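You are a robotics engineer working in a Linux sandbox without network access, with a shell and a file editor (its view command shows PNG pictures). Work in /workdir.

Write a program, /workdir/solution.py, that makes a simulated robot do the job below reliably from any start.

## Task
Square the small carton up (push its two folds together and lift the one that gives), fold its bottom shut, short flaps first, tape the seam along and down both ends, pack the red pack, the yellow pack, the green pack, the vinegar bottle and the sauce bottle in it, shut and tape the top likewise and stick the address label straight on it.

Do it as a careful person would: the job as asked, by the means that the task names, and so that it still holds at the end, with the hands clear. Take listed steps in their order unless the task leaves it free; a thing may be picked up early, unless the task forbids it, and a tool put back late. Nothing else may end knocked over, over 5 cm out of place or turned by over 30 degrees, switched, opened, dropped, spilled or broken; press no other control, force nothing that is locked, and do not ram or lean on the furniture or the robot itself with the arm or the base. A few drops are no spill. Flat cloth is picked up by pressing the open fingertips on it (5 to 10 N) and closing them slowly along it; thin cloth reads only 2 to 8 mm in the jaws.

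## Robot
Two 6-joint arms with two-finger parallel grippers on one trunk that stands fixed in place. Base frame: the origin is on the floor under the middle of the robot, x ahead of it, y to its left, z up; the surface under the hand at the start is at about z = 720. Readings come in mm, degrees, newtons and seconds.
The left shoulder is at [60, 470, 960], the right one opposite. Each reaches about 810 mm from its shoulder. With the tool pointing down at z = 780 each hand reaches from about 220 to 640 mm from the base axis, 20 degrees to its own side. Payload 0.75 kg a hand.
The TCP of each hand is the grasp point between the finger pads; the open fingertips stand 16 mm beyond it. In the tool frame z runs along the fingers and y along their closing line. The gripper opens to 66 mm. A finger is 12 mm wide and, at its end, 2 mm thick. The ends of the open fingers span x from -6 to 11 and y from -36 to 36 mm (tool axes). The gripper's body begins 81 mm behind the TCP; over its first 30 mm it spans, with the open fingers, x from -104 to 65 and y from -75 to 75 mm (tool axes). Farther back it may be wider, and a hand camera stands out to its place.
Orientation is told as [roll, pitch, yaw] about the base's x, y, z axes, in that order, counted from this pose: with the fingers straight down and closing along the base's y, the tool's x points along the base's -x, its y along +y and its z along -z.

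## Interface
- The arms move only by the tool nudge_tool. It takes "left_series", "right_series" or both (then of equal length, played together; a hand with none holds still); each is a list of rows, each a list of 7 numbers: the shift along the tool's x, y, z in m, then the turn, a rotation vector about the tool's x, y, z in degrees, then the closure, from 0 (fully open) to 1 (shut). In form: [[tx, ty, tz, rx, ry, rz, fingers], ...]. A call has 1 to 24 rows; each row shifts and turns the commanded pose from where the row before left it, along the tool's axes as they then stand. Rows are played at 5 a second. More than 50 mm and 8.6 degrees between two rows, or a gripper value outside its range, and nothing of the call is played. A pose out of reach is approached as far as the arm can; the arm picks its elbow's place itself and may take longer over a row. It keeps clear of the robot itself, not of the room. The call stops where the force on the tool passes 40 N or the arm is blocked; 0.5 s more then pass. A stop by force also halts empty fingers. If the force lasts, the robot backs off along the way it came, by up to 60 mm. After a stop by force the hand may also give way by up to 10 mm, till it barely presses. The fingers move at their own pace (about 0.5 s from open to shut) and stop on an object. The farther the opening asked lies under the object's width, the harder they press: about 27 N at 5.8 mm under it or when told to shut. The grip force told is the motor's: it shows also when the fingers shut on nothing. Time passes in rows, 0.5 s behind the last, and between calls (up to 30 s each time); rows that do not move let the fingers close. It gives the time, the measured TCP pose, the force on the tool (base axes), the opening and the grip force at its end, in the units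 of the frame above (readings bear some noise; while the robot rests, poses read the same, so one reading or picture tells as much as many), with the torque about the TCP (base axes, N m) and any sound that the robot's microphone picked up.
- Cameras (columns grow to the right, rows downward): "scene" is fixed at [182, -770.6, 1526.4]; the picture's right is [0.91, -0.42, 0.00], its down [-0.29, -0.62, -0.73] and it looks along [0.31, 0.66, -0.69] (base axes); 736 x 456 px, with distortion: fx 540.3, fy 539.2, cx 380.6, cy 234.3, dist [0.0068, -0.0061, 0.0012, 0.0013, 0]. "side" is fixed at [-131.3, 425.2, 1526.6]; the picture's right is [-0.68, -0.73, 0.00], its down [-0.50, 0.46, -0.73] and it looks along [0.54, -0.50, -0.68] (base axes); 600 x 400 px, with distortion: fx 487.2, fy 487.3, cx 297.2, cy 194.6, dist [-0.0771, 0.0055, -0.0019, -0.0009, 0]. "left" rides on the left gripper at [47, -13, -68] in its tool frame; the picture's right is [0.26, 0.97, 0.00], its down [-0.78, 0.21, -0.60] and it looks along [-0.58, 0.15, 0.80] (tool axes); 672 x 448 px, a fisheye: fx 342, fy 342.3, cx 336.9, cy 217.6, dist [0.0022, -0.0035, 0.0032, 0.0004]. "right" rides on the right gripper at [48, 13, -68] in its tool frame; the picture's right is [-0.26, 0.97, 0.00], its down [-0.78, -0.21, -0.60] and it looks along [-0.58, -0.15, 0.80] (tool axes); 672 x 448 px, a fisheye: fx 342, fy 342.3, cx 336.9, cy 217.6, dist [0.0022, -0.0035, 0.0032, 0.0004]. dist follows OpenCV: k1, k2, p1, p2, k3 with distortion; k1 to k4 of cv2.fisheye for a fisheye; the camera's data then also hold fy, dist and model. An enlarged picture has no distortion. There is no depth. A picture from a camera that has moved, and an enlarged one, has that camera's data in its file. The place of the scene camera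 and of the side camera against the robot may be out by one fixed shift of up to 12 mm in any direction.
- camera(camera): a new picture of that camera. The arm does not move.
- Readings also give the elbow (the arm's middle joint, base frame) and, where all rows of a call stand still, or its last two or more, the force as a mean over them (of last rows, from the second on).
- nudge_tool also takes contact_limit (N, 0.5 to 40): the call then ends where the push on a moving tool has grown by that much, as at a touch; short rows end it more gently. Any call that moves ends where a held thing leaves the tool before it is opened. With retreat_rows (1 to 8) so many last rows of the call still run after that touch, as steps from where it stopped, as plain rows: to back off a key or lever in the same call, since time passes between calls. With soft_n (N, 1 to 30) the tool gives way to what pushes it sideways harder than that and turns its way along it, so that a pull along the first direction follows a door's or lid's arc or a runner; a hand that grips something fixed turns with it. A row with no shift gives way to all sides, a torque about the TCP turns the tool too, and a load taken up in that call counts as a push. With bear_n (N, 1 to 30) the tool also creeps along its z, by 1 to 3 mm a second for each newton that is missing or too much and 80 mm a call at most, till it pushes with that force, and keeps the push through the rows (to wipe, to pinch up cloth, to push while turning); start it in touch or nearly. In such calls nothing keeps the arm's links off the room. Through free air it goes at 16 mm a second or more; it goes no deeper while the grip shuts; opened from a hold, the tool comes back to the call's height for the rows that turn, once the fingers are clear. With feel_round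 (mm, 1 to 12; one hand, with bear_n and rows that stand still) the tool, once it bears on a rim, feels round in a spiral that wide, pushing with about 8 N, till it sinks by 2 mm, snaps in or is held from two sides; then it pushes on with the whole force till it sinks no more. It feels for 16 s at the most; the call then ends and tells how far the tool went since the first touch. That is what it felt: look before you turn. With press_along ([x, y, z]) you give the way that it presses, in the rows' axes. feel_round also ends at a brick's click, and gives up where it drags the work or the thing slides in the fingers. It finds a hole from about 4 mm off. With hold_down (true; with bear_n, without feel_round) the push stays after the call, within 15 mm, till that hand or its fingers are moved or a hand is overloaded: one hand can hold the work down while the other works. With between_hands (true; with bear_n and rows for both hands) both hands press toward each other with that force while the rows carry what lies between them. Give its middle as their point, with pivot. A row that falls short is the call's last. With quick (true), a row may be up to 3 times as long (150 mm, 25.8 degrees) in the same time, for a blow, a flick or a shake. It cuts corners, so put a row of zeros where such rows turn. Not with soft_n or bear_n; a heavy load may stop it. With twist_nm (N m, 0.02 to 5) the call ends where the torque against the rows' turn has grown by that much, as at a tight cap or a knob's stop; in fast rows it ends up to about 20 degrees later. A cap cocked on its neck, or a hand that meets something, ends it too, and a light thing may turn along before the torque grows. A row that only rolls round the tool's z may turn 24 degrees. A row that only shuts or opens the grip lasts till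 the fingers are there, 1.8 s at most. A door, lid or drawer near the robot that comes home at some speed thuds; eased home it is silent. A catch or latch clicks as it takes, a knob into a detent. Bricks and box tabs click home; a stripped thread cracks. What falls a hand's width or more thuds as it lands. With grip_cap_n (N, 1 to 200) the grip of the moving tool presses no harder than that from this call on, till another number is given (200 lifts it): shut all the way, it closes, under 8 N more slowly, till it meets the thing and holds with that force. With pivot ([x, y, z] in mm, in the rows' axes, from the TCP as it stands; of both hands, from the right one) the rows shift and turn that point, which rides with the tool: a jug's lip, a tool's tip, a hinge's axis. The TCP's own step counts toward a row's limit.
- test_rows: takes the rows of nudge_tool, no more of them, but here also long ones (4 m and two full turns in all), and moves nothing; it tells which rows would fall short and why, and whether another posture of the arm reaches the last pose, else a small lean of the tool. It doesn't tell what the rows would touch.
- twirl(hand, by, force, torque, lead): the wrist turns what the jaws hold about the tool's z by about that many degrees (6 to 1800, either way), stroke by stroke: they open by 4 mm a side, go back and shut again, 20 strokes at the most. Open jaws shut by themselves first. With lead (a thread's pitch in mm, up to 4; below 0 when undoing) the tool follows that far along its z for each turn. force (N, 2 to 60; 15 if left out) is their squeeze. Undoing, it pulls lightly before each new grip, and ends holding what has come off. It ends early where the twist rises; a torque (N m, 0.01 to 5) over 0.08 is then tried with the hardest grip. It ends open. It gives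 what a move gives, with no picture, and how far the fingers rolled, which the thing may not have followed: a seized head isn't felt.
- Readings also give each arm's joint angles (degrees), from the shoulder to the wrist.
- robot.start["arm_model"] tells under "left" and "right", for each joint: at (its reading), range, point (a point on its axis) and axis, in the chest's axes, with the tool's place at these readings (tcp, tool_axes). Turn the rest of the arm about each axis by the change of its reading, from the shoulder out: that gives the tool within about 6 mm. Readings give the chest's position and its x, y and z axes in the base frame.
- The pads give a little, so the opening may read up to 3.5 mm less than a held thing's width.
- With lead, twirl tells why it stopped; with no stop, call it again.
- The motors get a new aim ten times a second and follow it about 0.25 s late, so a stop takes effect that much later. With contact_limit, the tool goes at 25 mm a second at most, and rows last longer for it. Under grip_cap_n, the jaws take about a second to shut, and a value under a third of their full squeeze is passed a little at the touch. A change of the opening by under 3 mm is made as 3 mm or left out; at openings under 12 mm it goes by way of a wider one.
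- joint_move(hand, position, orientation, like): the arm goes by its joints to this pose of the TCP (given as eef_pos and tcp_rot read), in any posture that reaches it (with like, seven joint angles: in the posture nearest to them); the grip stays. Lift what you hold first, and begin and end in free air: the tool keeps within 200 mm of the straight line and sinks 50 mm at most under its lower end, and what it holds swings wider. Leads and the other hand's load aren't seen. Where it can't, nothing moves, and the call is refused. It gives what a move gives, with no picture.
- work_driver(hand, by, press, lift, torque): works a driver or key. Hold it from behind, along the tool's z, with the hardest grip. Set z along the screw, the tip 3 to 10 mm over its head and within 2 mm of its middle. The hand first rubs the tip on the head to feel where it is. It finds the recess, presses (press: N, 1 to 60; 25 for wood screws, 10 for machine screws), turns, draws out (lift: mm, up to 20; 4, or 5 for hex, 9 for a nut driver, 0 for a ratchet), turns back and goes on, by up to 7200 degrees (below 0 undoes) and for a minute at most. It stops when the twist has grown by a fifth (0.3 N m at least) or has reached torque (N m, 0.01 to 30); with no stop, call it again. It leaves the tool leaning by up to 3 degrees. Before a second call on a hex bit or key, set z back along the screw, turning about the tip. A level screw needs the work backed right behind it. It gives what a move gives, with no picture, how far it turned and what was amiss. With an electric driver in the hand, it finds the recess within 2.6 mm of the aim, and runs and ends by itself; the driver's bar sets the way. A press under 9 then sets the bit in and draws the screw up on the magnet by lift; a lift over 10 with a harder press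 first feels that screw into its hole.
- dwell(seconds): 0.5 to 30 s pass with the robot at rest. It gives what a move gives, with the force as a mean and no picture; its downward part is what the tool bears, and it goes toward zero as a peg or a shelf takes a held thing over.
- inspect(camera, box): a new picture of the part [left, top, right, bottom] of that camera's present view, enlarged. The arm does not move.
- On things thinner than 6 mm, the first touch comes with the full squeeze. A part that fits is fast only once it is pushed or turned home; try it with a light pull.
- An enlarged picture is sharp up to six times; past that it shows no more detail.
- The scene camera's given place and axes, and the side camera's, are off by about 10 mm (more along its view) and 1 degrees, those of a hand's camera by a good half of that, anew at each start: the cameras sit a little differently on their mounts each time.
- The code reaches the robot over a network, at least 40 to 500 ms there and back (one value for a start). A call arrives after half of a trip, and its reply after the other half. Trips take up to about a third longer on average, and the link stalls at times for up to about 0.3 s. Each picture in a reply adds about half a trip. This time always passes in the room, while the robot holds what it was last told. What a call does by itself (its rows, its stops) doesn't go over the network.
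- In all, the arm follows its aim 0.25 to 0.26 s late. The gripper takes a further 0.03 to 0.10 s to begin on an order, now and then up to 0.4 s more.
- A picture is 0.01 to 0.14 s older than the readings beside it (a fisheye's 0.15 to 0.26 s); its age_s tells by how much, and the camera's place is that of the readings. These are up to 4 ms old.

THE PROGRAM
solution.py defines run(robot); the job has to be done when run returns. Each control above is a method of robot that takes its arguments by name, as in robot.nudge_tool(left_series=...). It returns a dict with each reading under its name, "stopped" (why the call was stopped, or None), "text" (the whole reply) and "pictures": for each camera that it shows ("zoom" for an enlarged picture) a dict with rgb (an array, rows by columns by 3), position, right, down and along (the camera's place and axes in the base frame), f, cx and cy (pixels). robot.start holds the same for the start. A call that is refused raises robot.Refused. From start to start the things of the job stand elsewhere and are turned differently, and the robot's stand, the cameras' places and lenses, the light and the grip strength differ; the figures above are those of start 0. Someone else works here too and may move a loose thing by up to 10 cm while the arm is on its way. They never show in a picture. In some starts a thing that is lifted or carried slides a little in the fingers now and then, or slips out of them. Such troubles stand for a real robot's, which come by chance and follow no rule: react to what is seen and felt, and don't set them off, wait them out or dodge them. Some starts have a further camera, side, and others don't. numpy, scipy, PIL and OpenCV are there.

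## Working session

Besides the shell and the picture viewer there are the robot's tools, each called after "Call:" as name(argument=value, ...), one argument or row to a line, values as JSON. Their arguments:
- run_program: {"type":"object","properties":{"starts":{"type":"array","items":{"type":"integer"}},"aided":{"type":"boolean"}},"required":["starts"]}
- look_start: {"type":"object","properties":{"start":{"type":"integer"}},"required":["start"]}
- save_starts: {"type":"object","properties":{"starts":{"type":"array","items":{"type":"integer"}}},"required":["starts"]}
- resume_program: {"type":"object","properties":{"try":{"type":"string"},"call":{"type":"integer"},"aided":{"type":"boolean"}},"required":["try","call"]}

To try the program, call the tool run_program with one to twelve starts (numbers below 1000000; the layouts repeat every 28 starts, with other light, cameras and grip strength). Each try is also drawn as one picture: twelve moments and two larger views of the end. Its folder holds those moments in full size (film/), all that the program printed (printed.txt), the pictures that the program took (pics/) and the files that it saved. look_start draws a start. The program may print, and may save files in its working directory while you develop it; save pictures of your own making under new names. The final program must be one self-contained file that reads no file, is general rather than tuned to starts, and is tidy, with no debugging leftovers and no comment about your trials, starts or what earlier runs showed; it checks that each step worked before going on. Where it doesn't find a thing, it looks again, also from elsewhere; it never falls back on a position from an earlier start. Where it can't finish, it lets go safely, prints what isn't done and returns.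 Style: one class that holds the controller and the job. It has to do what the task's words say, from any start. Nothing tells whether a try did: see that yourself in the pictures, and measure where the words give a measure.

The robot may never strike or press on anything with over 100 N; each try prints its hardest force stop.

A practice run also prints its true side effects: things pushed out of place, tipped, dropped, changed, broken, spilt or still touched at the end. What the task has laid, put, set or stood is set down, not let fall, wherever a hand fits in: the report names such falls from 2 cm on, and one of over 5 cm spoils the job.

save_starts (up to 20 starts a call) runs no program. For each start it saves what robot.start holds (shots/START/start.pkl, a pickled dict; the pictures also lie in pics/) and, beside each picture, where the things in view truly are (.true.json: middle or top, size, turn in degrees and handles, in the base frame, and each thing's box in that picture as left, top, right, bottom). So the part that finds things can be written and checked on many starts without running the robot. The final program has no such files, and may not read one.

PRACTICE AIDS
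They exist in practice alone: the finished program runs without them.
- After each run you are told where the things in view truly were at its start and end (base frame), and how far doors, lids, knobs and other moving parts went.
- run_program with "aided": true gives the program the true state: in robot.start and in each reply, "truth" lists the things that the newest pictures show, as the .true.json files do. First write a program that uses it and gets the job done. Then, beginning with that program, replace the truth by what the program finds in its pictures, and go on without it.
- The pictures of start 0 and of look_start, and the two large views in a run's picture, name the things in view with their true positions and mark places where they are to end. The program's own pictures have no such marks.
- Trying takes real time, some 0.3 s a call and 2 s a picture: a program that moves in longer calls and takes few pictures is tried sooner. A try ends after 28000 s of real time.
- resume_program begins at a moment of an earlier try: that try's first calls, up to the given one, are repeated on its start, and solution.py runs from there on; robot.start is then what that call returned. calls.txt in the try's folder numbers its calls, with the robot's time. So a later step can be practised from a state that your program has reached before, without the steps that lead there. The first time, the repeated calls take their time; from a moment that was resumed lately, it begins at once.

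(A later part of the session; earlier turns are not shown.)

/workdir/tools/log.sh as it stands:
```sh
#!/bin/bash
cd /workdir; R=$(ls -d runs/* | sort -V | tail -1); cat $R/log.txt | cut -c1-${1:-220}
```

Call:
resume_program(
  try="072_start13",
  call=94,
  aided=true,
)

```text
start 13: the program ran to its end; ended at 262 s after 79 calls; force stops 0; side effects: sampler back bottom is still touched; sampler front bottom is still touched; picture: runs/077_start13/film.png
truly, at the start (base frame, mm): small carton middle [396.0, 50.0, 722.0], turned -91.0 degrees; red pack middle [400.0, 326.0, 782.0], turned 91.0 degrees; small carton inside top [334.0, 52.0, 798.0], turned -91.0 degrees; yellow pack middle [325.0, 320.0, 782.0], turned 94.0 degrees; green pack middle [250.0, 314.0, 782.0], turned 97.0 degrees; vinegar bottle middle [363.0, 418.0, 772.0], turned 94.0 degrees; sauce bottle middle [273.0, 411.0, 772.0], turned 94.0 degrees; address label middle [442.0, -327.0, 795.0], turned -86.0 degrees; small carton front bottom flap middle [289.0, 53.0, 722.0], turned to 0.0 degrees (shut 90.0, open 0.0); small carton left bottom flap middle [294.0, 88.0, 728.0], turned to 0.0 degrees (shut 90.0, open 0.0); small carton back bottom flap middle [286.0, -97.0, 731.0], turned to 0.0 degrees (shut 90.0, open 0.0); small carton left wall middle [396.0, 85.0, 728.0], turned to 2.0 degrees (shut 90.0, open 0.0); small carton back wall middle [392.0, -100.0, 731.0], turned to 178.0 degrees (shut 90.0, open 0.0); small carton right bottom flap middle [289.0, -132.0, 724.0], turned to -0.0 degrees (shut 90.0, open 0.0); sampler tray middle [322.0, 360.0, 727.0], turned 94.0 degrees; small carton right wall middle [391.0, -135.0, 724.0], turned to 2.0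 degrees (shut 90.0, open 0.0)
truly, at the end (base frame, mm): small carton middle [345.0, -166.0, 862.0], turned -26.0 degrees; red pack middle [400.0, 326.0, 782.0], turned 91.0 degrees; small carton inside top [378.0, -97.0, 925.0], turned -26.0 degrees; yellow pack middle [325.0, 320.0, 782.0], turned 94.0 degrees; green pack middle [250.0, 314.0, 782.0], turned 97.0 degrees; vinegar bottle middle [363.0, 418.0, 772.0], turned 94.0 degrees; sauce bottle middle [273.0, 411.0, 772.0], turned 94.0 degrees; address label middle [442.0, -327.0, 795.0], turned -86.0 degrees; small carton back bottom flap middle [397.0, -64.0, 934.0], turned to 85.7 degrees (shut 90.0, open 0.0); small carton left bottom flap middle [312.0, -66.0, 928.0], turned to 89.3 degrees (shut 90.0, open 0.0); small carton front bottom flap middle [351.0, -151.0, 964.0], turned to 26.8 degrees (shut 90.0, open 0.0); small carton right bottom flap middle [446.0, -130.0, 927.0], turned to 89.5 degrees (shut 90.0, open 0.0); small carton back wall middle [414.0, -29.0, 864.0], turned to 91.2 degrees (shut 90.0, open 0.0); small carton left wall middle [279.0, -48.0, 863.0], turned to 88.8 degrees (shut 90.0, open 0.0); small carton right wall middle [480.0, -146.0, 863.0], turned to 88.8 degrees (shut 90.0, open 0.0); small carton back top flap middle [415.0, -28.0, 758.0], turned to 0.3 degrees (shut 90.0, open 0.0)
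truly, parts that move: small carton front bottom flap turns from 90 (shut) to 0 (open) degrees: 0 at the start, -1.2 to 47.1 on the way, 26.8 at the end; small carton left bottom flap turns from 90 (shut) to 0 (open) degrees: 0 at the start, 0 to 98.1 on the way, 89.3 at the end; small carton back bottom flap turns from 90 (shut) to 0 (open) degrees: 0 at the start, -7 to 85.7 on the way, 85.7 at the end; small carton left wall turns from 90 (shut) to 0 (open) degrees: 2 at the start, 2 to 91.4 on the way, 88.8 at the end; small carton back wall turns from 90 (shut) to 0 (open) degrees: 178 at the start, 88.6 to 178 on the way, 91.2 at the end; small carton right bottom flap turns from 90 (shut) to 0 (open) degrees: -0 at the start, -0 to 99.8 on the way, 89.5 at the end; small carton right wall turns from 90 (shut) to 0 (open) degrees: 2 at the start, 2 to 91.4 on the way, 88.8 at the end; small carton front top flap turns from 90 (shut) to 0 (open) degrees: 0.5 at the start, -3.7 to 0.9 on the way, -0.1 at the end
```

```bash
cd /workdir && tools/log.sh 260 | sed 's/np.int64//g'
```

```text
short t174 l e[ 0.3 -0.5  1. ] F[ 3 -2  4] r e[-3.6  1.  -1.4] F[0 1 4] | lbf:92 lw:88 rbf:97 rw:88 c[309, -168, 864] -43 90
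('roll', 72) t194 l e[-1.5 -2.3 -3.2] F[-5  3 12] r e[ 2.2  2.2 -1.9] F[ 1 -3 12] | bbf:22 fbf:23 lbf:95 lw:88 rbf:97 rw:88 c[310, -168, 864] -43 90
('roll', 82) t196 l e[-2.1 -3.4 -3.4] F[-6  3 12] r e[ 2.   2.  -2.3] F[ 1 -5  9] | bbf:33 fbf:32 lbf:95 lw:88 rbf:97 rw:88 c[310, -168, 864] -43 90
('roll', 90) t197 l e[-1.7 -2.8 -4.9] F[-6  4 12] r e[ 2.1  2.1 -3.5] F[ 2 -4 10] | bbf:40 fbf:40 lbf:96 lw:88 rbf:97 rw:88 c[310, -168, 864] -43 90
('roll', 97) t199 l e[-1.2 -2.6 -4.6] F[-5  4 12] r e[ 1.3  1.1 -2.9] F[ 0 -4  9] | bbf:45 fbf:44 lbf:96 lw:88 rbf:97 rw:88 c[310, -168, 864] -43 90
('roll', 104) t200 l e[-1.3 -6.3 -2.3] F[ 0  1 10] r e[ 0.3  3.  -0.9] F[ 0 -4 12] | bbf:20 fbf:47 lbf:93 lw:88 rbf:95 rw:88 c[310, -168, 864] -43 90
left out t207 l e[-3.7 -0.9  0.7] F[ 1  0 -2] r e[ 0.3  3.5 -0.7] F[ 0 -2 11] | bbf:3 fbf:47 ftf:-1 lbf:88 lw:88 rbf:94 rw:88 c[310, -167, 864] -43 90
('far', 25, 30, -1) t220 l e[ -1.5 -10.5   9.2] F[-7 -1 10] | bbf:23 fbf:47 ftf:-1 lbf:89 lw:88 rbf:94 rw:88 c[310, -167, 864] -43 90
('far', 34, 42, -3) t221 l e[ -2.4 -15.6   6.9] F[-3 -2 11] | bbf:34 fbf:46 ftf:-1 lbf:89 lw:88 rbf:94 rw:88 c[311, -167, 864] -43 90
('far', 43, 54, -3) t223 l e[ -3.3 -19.5   1.8] F[ 1 -5 10] | bbf:47 fbf:46 ftf:-2 lbf:88 lw:88 rbf:94 rw:88 c[312, -166, 864] -43 90
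('far', 52, 66, -3) t224 l e[ -5.9 -22.5  -5. ] F[ 8 -8 11] | bbf:60 fbf:46 lbf:88 lw:88 rbf:94 rw:88 c[313, -165, 864] -44 90
('far', 61, 75, -3) t225 l e[ -6.2 -22.2  -7.5] F[ 7 -8  8] | bbf:68 fbf:45 lbf:88 lw:89 rbf:94 rw:89 c[313, -164, 864] -44 90
out t231 l e[ -3.4  -8.1 -17.6] F[ 1 -2  6] r e[ 1.4  1.1 -0.2] F[ 1  1 -2] | bbf:79 fbf:22 ftf:-1 lbf:89 lw:90 rbf:89 rw:90 c[325, -156, 873] -44 94
82 t232 l e[ -4.2 -11.1  -6.8] F[-6  1 17] | bbf:74 fbf:25 lbf:89 lw:90 rbf:89 rw:90 c[329, -155, 864] -43 91
85 t234 l e[ -6.2 -14.5   1.4] F[-11   3  22] | bbf:40 fbf:21 ftf:-2 lbf:85 lw:89 rbf:87 rw:89 c[335, -150, 864] -37 90
90 t235 l e[ -7.6 -18.5   9.7] F[-13   5  27] | bbf:40 fbf:22 lbf:85 lw:89 rbf:87 rw:89 c[337, -150, 864] -30 90
90 t237 l e[ -7.6 -18.5   9.8] F[-14   3  28] | bbf:40 fbf:22 lbf:85 lw:89 rbf:87 rw:89 c[337, -149, 864] -30 90
72 t238 l e[ -7.3 -17.   -6.8] F[-9  2 10] | bbf:39 fbf:23 ftf:1 lbf:85 lw:89 rbf:87 rw:89 c[337, -150, 864] -30 90
58 t240 l e[  0.4   2.2 -17.5] F[-5  2 -1] | bbf:39 fbf:25 lbf:85 lw:89 rbf:87 rw:89 c[355, -144, 865] -26 91
42 t241 l e[  2.4   4.2 -17.9] F[ 1  0 -3] | bbf:39 fbf:25 lbf:85 lw:89 rbf:87 rw:89 c[354, -146, 864] -26 90
box at [386.9 -78.6 864. ] -26 off by [-6.9 43.1  0. ] 16 | bbf:39 fbf:25 lbf:85 rbf:87 rw:89 c[354, -146, 864] -26 90
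SAVED s4 call 159 t 246
50 t255 l e[0.8 0.5 0.5] F[0 1 6] | bbf:42 fbf:25 lbf:85 lw:89 rbf:87 rw:89 c[350, -154, 864] -26 89
58 t257 l e[ 2.   4.4 -8.7] F[0 1 5] | bbf:51 btf:3 fbf:24 lbf:86 lw:89 rbf:88 rw:89 c[348, -158, 864] -26 88
66 t258 l e[  2.6   6.6 -12.6] F[-1  4  7] | bbf:63 btf:3 fbf:24 lbf:87 lw:89 rbf:88 rw:89 c[348, -159, 863] -26 90
75 t260 l e[  2.4   5.4 -12.5] F[-5  6 11] | bbf:78 btf:3 fbf:24 lbf:89 lw:89 rbf:89 rw:89 c[347, -160, 863] -26 90
85 t261 l e[ 2.5  1.1 -6. ] F[ 0  0 17] | bbf:83 fbf:26 lbf:89 lw:89 rbf:89 rw:89 c[345, -165, 862] -26 89
90 t262 l e[ 2.4  0.  -2.8] F[ 2  1 20] | bbf:86 fbf:27 lbf:89 lw:89 rbf:90 rw:89 c[345, -166, 862] -26 89
box at [377.9 -98.6 862. ] -26 off by [  0.7 -21.9  -2. ] 0 | bbf:86 fbf:27 lbf:89 lw:89 rbf:90 rw:89 c[345, -166, 862] -26 89
```

```bash
cd /workdir; ls; wc -l src/*.py
```

```text
__pycache__
arm.py
boxlib.py
build.py
cal
dev.py
dv.py
gunlib.py
job.py
kin.py
mock.py
pics
plan.py
runs
shots
solution.py
src
st.pkl
st026.pkl
st030.pkl
st032.pkl
st036.pkl
st038.pkl
st039.pkl
st041.pkl
st041a.pkl
st042.pkl
st043.pkl
st045.pkl
st048.pkl
st051.pkl
st052.pkl
st054.pkl
st057.pkl
st058.pkl
st060.pkl
start0
tools
view
  181 src/a_base.py
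   24 src/b_const.py
   78 src/c_optics.py
   87 src/d_shapes.py
  107 src/m_carry.py
  136 src/m_control.py
  120 src/m_flaps.py
   12 src/m_job.py
   72 src/m_plan.py
   92 src/m_sight.py
  121 src/m_square.py
 1030 total
```

```bash
cd /workdir; cat src/a_base.py src/b_const.py src/m_control.py
```

```text
"""Squares up, tapes, packs and labels a small carton with two arms.

Lengths are in mm, angles in degrees, forces in N. A pose is a 4 x 4 matrix in
the base frame. The box frame has its origin in the middle of the four walls,
u along the seam (left end to right end), z up and w = z x u.
"""
import itertools

import cv2
import numpy as np
from scipy import ndimage
from scipy.spatial.transform import Rotation

X, Y, Z = np.eye(3)
HANDS = ('left', 'right')
SIDE = {'left': 1, 'right': -1}
TABLE = 720.0

# Arm: link lengths, joint ranges, and the servos' stiffness (N m/rad) and dead band.
UPPER_ARM, ELBOW_OFFSET, FOREARM, HAND = 300.0, 59.55, 300.0, 199.7
LOW = np.array([-175, -104, 2, -175, -105, -175.0])
HIGH = np.array([175, 70, 178, 175, 126, 175.0])
STIFFNESS = np.array([81, 300, 350, 60, 100, 30.0])
DEAD_BAND = np.array([0.2, 0.68, 0.5, 0.25, 0.22, 0.18])
BACKLASH = 0.08
OPENING = 66.0
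TIP = np.array([3, 0, 16.0])
END_TIP = np.array([-2, 0, 16.0])
NO_PUSH = (np.zeros(3), TIP)


class Trouble(Exception):
    """A step did not work."""


def unit(v):
    v = np.asarray(v, float)
    return v / np.linalg.norm(v, axis=-1, keepdims=True)


def length(v):
    return np.linalg.norm(v, axis=-1)


def limited(v, most):
    return v * min(1, most / max(length(v), 1e-9))


def sin(a):
    return np.sin(np.radians(a))


def cos(a):
    return np.cos(np.radians(a))


def tan(a):
    return np.tan(np.radians(a))


def atan(y, x):
    return np.degrees(np.arctan2(y, x))


def wrap(a, period=360):
    return (a + period / 2) % period - period / 2


def rot(axis, angle=1.0):
    """Rotation matrices about an axis, or from rotation vectors."""
    v = np.multiply.outer(angle, np.asarray(axis, float))
    return Rotation.from_rotvec(v.reshape(-1, 3), degrees=True).as_matrix().reshape(*v.shape, 3)


def rotvec(R):
    v = Rotation.from_matrix(R.reshape(-1, 3, 3)).as_rotvec(degrees=True)
    return v.reshape(R.shape[:-1])


def pose(p=(0, 0, 0), R=np.eye(3)):
    p = np.asarray(p, float)
    T = np.zeros(np.broadcast_shapes(p.shape[:-1], R.shape[:-2]) + (4, 4))
    T[..., :3, :3], T[..., :3, 3], T[..., 3, 3] = R, p, 1
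    return T


def level(x, y, z, yaw):
    return pose((x, y, z), rot(Z, yaw))


def yaw_of(T):
    return atan(T[1, 0], T[0, 0])


def inv(T):
    return np.linalg.inv(T)


def place(T, points):
    """Points of a frame (or of many frames) in the base frame."""
    points = np.asarray(points, float)
    shift = T[..., :3, 3] if points.ndim == 1 else T[..., None, :3, 3]
    return points @ np.swapaxes(T[..., :3, :3], -1, -2) + shift


def axes(z, x=None, y=None):
    """Rotation with the given z axis and its x or y as near as may be to the one given."""
    z = unit(z)
    y = unit(np.cross(z, x if y is None else np.cross(y, z)))
    return np.stack([np.cross(y, z), y, z], axis=-1)


def between(A, B, n):
    """n poses on the straight way from A to B, A left out."""
    k = np.arange(1, n + 1) / n
    return pose(A[:3, 3] + np.outer(k, B[:3, 3] - A[:3, 3]), A[:3, :3] @ rot(rotvec(A[:3, :3].T @ B[:3, :3]), k))


def gap(A, B):
    """Distance and angle between poses."""
    turn = np.swapaxes(A[..., :3, :3], -1, -2) @ B[..., :3, :3]
    return length(A[..., :3, 3] - B[..., :3, 3]), length(rotvec(turn))


def chain(hand, q):
    """Joint points, joint axes and tool pose for joint angles of shape (..., 6)."""
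    s, q = SIDE[hand], np.asarray(q, float)
    a = rot(-s * Z, q[..., 0])
    b = a @ rot(Y, q[..., 1])
    c = b @ rot(Y, q[..., 2] - 90)
    d = c @ rot(-s * X, q[..., 3])
    e = d @ rot(Y, q[..., 4])
    f = e @ rot(-s * X, q[..., 5])
    shoulder = np.broadcast_to([60.0, 470.0 * s, 960.0], q.shape[:-1] + (3,))
    elbow = shoulder + b @ [ELBOW_OFFSET, 0, UPPER_ARM]
    wrist = elbow + FOREARM * c[..., 0]
    points = np.stack([shoulder, shoulder, elbow, wrist, wrist, wrist], axis=-2)
    lines = np.stack([-s * a[..., 2], a[..., 1], a[..., 1], -s * c[..., 0], d[..., 1], -s * e[..., 0]], axis=-2)
    return points, lines, pose(wrist + HAND * f[..., 0], np.stack([-f[..., 2], f[..., 1], f[..., 0]], axis=-1))


def forward(hand, q):
    return chain(hand, q)[2]


def inverse(hand, T, bend=1):
    """Joint angles (elbow up; `bend` is the sign of the wrist's bend) for tool poses; NaN where out of reach."""
    s, upper = SIDE[hand], np.hypot(UPPER_ARM, ELBOW_OFFSET)
    v = place(T, [0, 0, -HAND]) - [60, 470 * s, 960]
    swing, rise, d = atan(v[..., 1], v[..., 0]), atan(v[..., 2], length(v[..., :2])), length(v)
    far = d >= upper + FOREARM
    d = np.minimum(d, upper + FOREARM - 1e-6)
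    up = rise + np.degrees(np.arccos(np.clip((upper ** 2 + d * d - FOREARM ** 2) / (2 * upper * d), -1, 1)))
    down = np.degrees(np.arccos(np.clip((FOREARM ** 2 + d * d - upper ** 2) / (2 * FOREARM * d), -1, 1))) - rise
    q2 = 90 - up - atan(ELBOW_OFFSET, UPPER_ARM)
    M = np.swapaxes(rot(Z, swing) @ rot(Y, down), -1, -2) @ T[..., :3, :3]
    q = np.stack([-s * swing, q2, 90 - q2 + down, -s * atan(bend * M[..., 1, 2], -bend * M[..., 2, 2]),
                  bend * np.degrees(np.arccos(np.clip(M[..., 0, 2], -1, 1))),
                  -s * atan(bend * M[..., 0, 1], -bend * M[..., 0, 0])], axis=-1)
    return np.where(far[..., None], np.nan, q)


def jacobian(hand, q, point=None):
    """Shift of a point on the tool (mm) and its turn, each per degree of the joints."""
    points, lines, T = chain(hand, q)
    point = T[..., :3, 3] if point is None else point
    shift = np.radians(np.cross(lines, point[..., None, :] - points))
    return np.swapaxes(np.concatenate([shift, lines], axis=-1), -1, -2)


def sag(hand, q):
    """How far the joints give under the arm's own weight."""
    points, lines, T = chain(hand, q)
    wrist = points[..., 3, :]

    def torque(at):
        return np.cross(lines, at[..., None, :] - points)[..., 2] * -9.81e-3

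    return (torque(wrist) * [0, 0, 0.277, 0, 0, 0]
            + torque(wrist + 100 * T[..., :3, 2]) * [0, 0.208, -0.101, 0.406, 0.246, 0]
            + torque(wrist - 30 * T[..., :3, 0]) * [0, 0, 0, 0, 0, 0.134])

# Pairs of postures (left, right) from which the table is surveyed and the arms are calibrated.
SURVEY = [((18, -10, 102, 13, 85, 18), (40, 25, 48, 18, 106, 45)),
          ((-39, -17, 132, 53, 86, 27), (73, 36, 52, -23, 113, 0)),
          ((28, 45, 35, 4, 113, 32), (23, 42, 46, 36, 88, 102)),
          ((65, 37, 64, -34, 114, -16), (28, -22, 142, 65, 39, 15)),
          ((61, 13, 82, 2, 67, -7), (49, -29, 128, -25, 68, 122)),
          ((45, 18, 72, 26, 74, 40), (-40, -10, 125, 35, 92, -5)),
          ((62, 49, 32, -15, 93, 127), (-17, 17, 84, 9, 87, -18)),
          ((26, 51, 43, 54, 74, 89), (7, 4, 92, 5, 88, 7))]
REST = np.array([25.0, -15, 100, 0, 95, 25])

# Outline of an open finger's end as its camera sees it (tool frame).
FINGER_OUTLINE = np.array([[[-9, 33.2, -19.4], [-2.4, 33.2, 13.6]], [[-1, 33.2, 15.6], [7.3, 33.2, 15.6]],
                           [[8.7, 34.6, 13.6], [15.3, 48.8, -19.4]]])

PACKS = ('red pack', 'yellow pack', 'green pack')
BOTTLES = ('vinegar bottle', 'sauce bottle')
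# Size of each thing's block, and its middle in the thing's frame.
SHAPES = {**{name: ((72, 35, 112), (0, 0, 56)) for name in PACKS},
          **{name: ((34, 34, 92), (0, 0, 46)) for name in BOTTLES},
          'tray': ((200, 250, 15), (0, 0, 7.5)), 'feeder': ((120, 118, 75), (0, 0, 37.5)),
          'label': ((100, 114, 4), (0, 0, 0)), 'gun': ((307, 125, 58), (0, 0, 29)),
          'flat carton': ((370, 286, 13), (0, 0, 6.5)), 'box': ((226, 156, 288), (0, 0, 0))}
    def __init__(self, robot):
        self.robot = robot
        self.reply = robot.start
        self.sounds = []
        self.zero = {h: np.zeros(6) for h in HANDS}
        self.mount = {h: np.eye(4) for h in HANDS}
        self.bias = {h: np.zeros(6) for h in HANDS}
        self.load = {h: (0.0, np.zeros(3)) for h in HANDS}
        self.opening = {h: OPENING for h in HANDS}
        self.held = {h: np.zeros((0, 3)) for h in HANDS}
        self.things, self.shapes = {}, dict(SHAPES)
        self.aim, self.goal, self.sense, self.push = {}, {}, {}, {}
        for hand in HANDS:
            self.restart(hand)

    # ------------------------------------------------------------------ arms

    def read_pose(self, hand):
        turn = Rotation.from_euler('xyz', self.reply[hand + '_tcp_rot'], degrees=True).as_matrix()
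        return pose(self.reply[hand + '_eef_pos'], turn * [-1, 1, -1])

    def joints(self, hand):
        """True joint angles: the readings, sharpened by the pose reading, plus the zero errors."""
        q = np.delete(np.array(self.reply[hand + '_joint angles'], float), 2)
        T, read = forward(hand, q), self.read_pose(hand)
        miss = np.r_[read[:3, 3] - T[:3, 3], rotvec(read[:3, :3] @ T[:3, :3].T)]
        J = jacobian(hand, q)
        return q + np.linalg.solve(J.T @ J + 0.05 * np.eye(6), J.T @ miss) + self.zero[hand]

    def tool(self, hand):
        return forward(hand, self.joints(hand))

    def wanted(self, hand):
        return forward(hand, self.goal[hand])

    def restart(self, hand):
        """Takes the measured pose as the commanded one, as the robot does after a stop."""
        self.aim[hand] = self.read_pose(hand)
        self.goal[hand] = self.joints(hand)
        self.sense[hand] = np.zeros(6)
        self.push[hand] = NO_PUSH

    def give(self, hand, q, force, point):
        """Joint offsets at which the soft joints exert a force at a point of the tool."""
        J = np.degrees(jacobian(hand, q, place(forward(hand, q), point))[..., :3, :]) / 1000
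        return np.degrees(np.einsum('...ij,...i->...j', J, force) / STIFFNESS)

    def shortfall(self, hand, directions):
        """The added force that would take out what the tool lags along some directions."""
        q, point, D = self.goal[hand], self.push[hand][1], np.atleast_2d(directions)
        lag = place(self.wanted(hand), point) - place(self.tool(hand), point)
        softness = D @ jacobian(hand, q, place(self.wanted(hand), point))[:3] @ self.give(hand, q, D, point).T
        return np.linalg.solve(softness, D @ lag) @ D

    def bearable(self, push):
        """Pushes scaled down alike, so that no command lies too far beyond its tool."""
        far = max(length(jacobian(h, self.goal[h])[:3] @ self.give(h, self.goal[h], *p)) for h, p in push.items())
        return {h: (force * min(1, 50 / max(far, 1)), point) for h, (force, point) in push.items()}

    def commands(self, hand, path, push, free):
        """Joint commands that make up for dead band, sag, load and the push along a path."""
        last, sense, senses = self.joints(hand) if free else self.goal[hand], self.sense[hand], []
        for q in path:
            sense, last = np.clip(sense + (q - last) / 0.15, -1, 1), q
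            senses.append(sense)
        k = np.arange(1, len(path) + 1)[:, None] / len(path)
        weight, middle = self.load[hand]
        before = self.give(hand, path, *self.push[hand])
        offset = before + k * (self.give(hand, path, *push) - before) + self.give(hand, path, weight * Z, middle)
        self.goal[hand], self.sense[hand], self.push[hand] = path[-1], sense, push
        return path + DEAD_BAND * senses - sag(hand, path) - self.bias[hand] - self.zero[hand] + offset

    def drive(self, paths, opening=None, push=None, free=False, **options):
        """Plays joint paths of equal length. Openings and pushes are reached at the end.

        Returns False if the robot stopped early. In free air the arms learn their steady error.
        """
        opening, push, rows = opening or {}, self.bearable(push) if push else {}, {}
        aims, widths = {}, {}
        for hand, path in paths.items():
            path = np.array(path, float)
            if np.isnan(path).any():
                raise Trouble(f'a pose is out of the {hand} arm\'s reach')
            command = self.commands(hand, path, push.get(hand, self.push[hand]), free)
            aims[hand] = np.concatenate([[self.aim[hand]], forward(hand, np.clip(command, LOW + 0.3, HIGH - 0.3))])
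            widths[hand] = np.broadcast_to(opening.get(hand, self.opening[hand]), len(path))
        sizes = np.max([np.maximum(d / 49, a / 8.4) for T in aims.values() for d, a in [gap(T[:-1], T[1:])]], axis=0)
        parts = np.maximum(np.ceil(sizes), 1).astype(int)
        for hand, T in aims.items():
            T = aims[hand] = np.concatenate([T[:1]] + [between(a, b, n) for a, b, n in zip(T, T[1:], parts)])
            steps = inv(T[:-1]) @ T[1:]
            widths[hand] = np.repeat(widths[hand], parts)
            closure = np.clip(1 - widths[hand] / OPENING, 0, 1)
            rows[hand] = np.column_stack([steps[:, :3, 3] / 1000, rotvec(steps[:, :3, :3]), closure])
        for first in range(0, parts.sum(), 24):
            last = min(first + 24, parts.sum())
            self.take(self.robot.nudge_tool(**{h + '_series': r[first:last].tolist() for h, r in rows.items()},
                                            **options))
            for hand in paths:
                self.aim[hand], self.opening[hand] = aims[hand][last], widths[hand][last - 1]
            if self.reply['stopped'] or any('approached' in key for key in self.reply):
                for hand in paths:
                    self.restart(hand)
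                return False
        for hand in paths if free else ():
            miss = self.joints(hand) - self.goal[hand]
            if np.abs(miss).max() < 1.5:
                self.bias[hand] = self.bias[hand] + 0.4 * miss
        return True

    def take(self, reply):
        self.reply = reply
        self.sounds += [line for line in reply['text'].split('\n') if line.startswith('heard')]

    def follow(self, poses, **options):
        """Plays tool poses, one row each."""
        return self.drive({h: inverse(h, np.array(T), np.sign(self.goal[h][4])) for h, T in poses.items()}, **options)

    def move(self, targets, step=30.0, rows=1, **options):
        """Moves the tools straight to their targets, at most `step` mm a row."""
        gaps = [gap(self.wanted(h), T) for h, T in targets.items()]
        rows = max(rows, *(int(np.ceil(max(d / step, a / 5.5))) for d, a in gaps))
        return self.follow({h: between(self.wanted(h), T, rows) for h, T in targets.items()}, **options)

    def shift(self, shifts, **options):
        return self.move({h: pose(v) @ self.wanted(h) for h, v in shifts.items()}, **options)

    def swing(self, postures, free=True, **options):
        """Moves the arms straight in joint space."""
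        rows = 2
        for hand, q in postures.items():
            T = forward(hand, np.linspace(self.goal[hand], q, 21))
            d, a = gap(T[:-1], T[1:])
            rows = max(rows, int(np.ceil(20 * max(d.max() / 38, a.max() / 6.8))))
        paths = {h: np.linspace(self.goal[h], q, rows + 1)[1:] for h, q in postures.items()}
        return self.drive(paths, free=free, **options)
```

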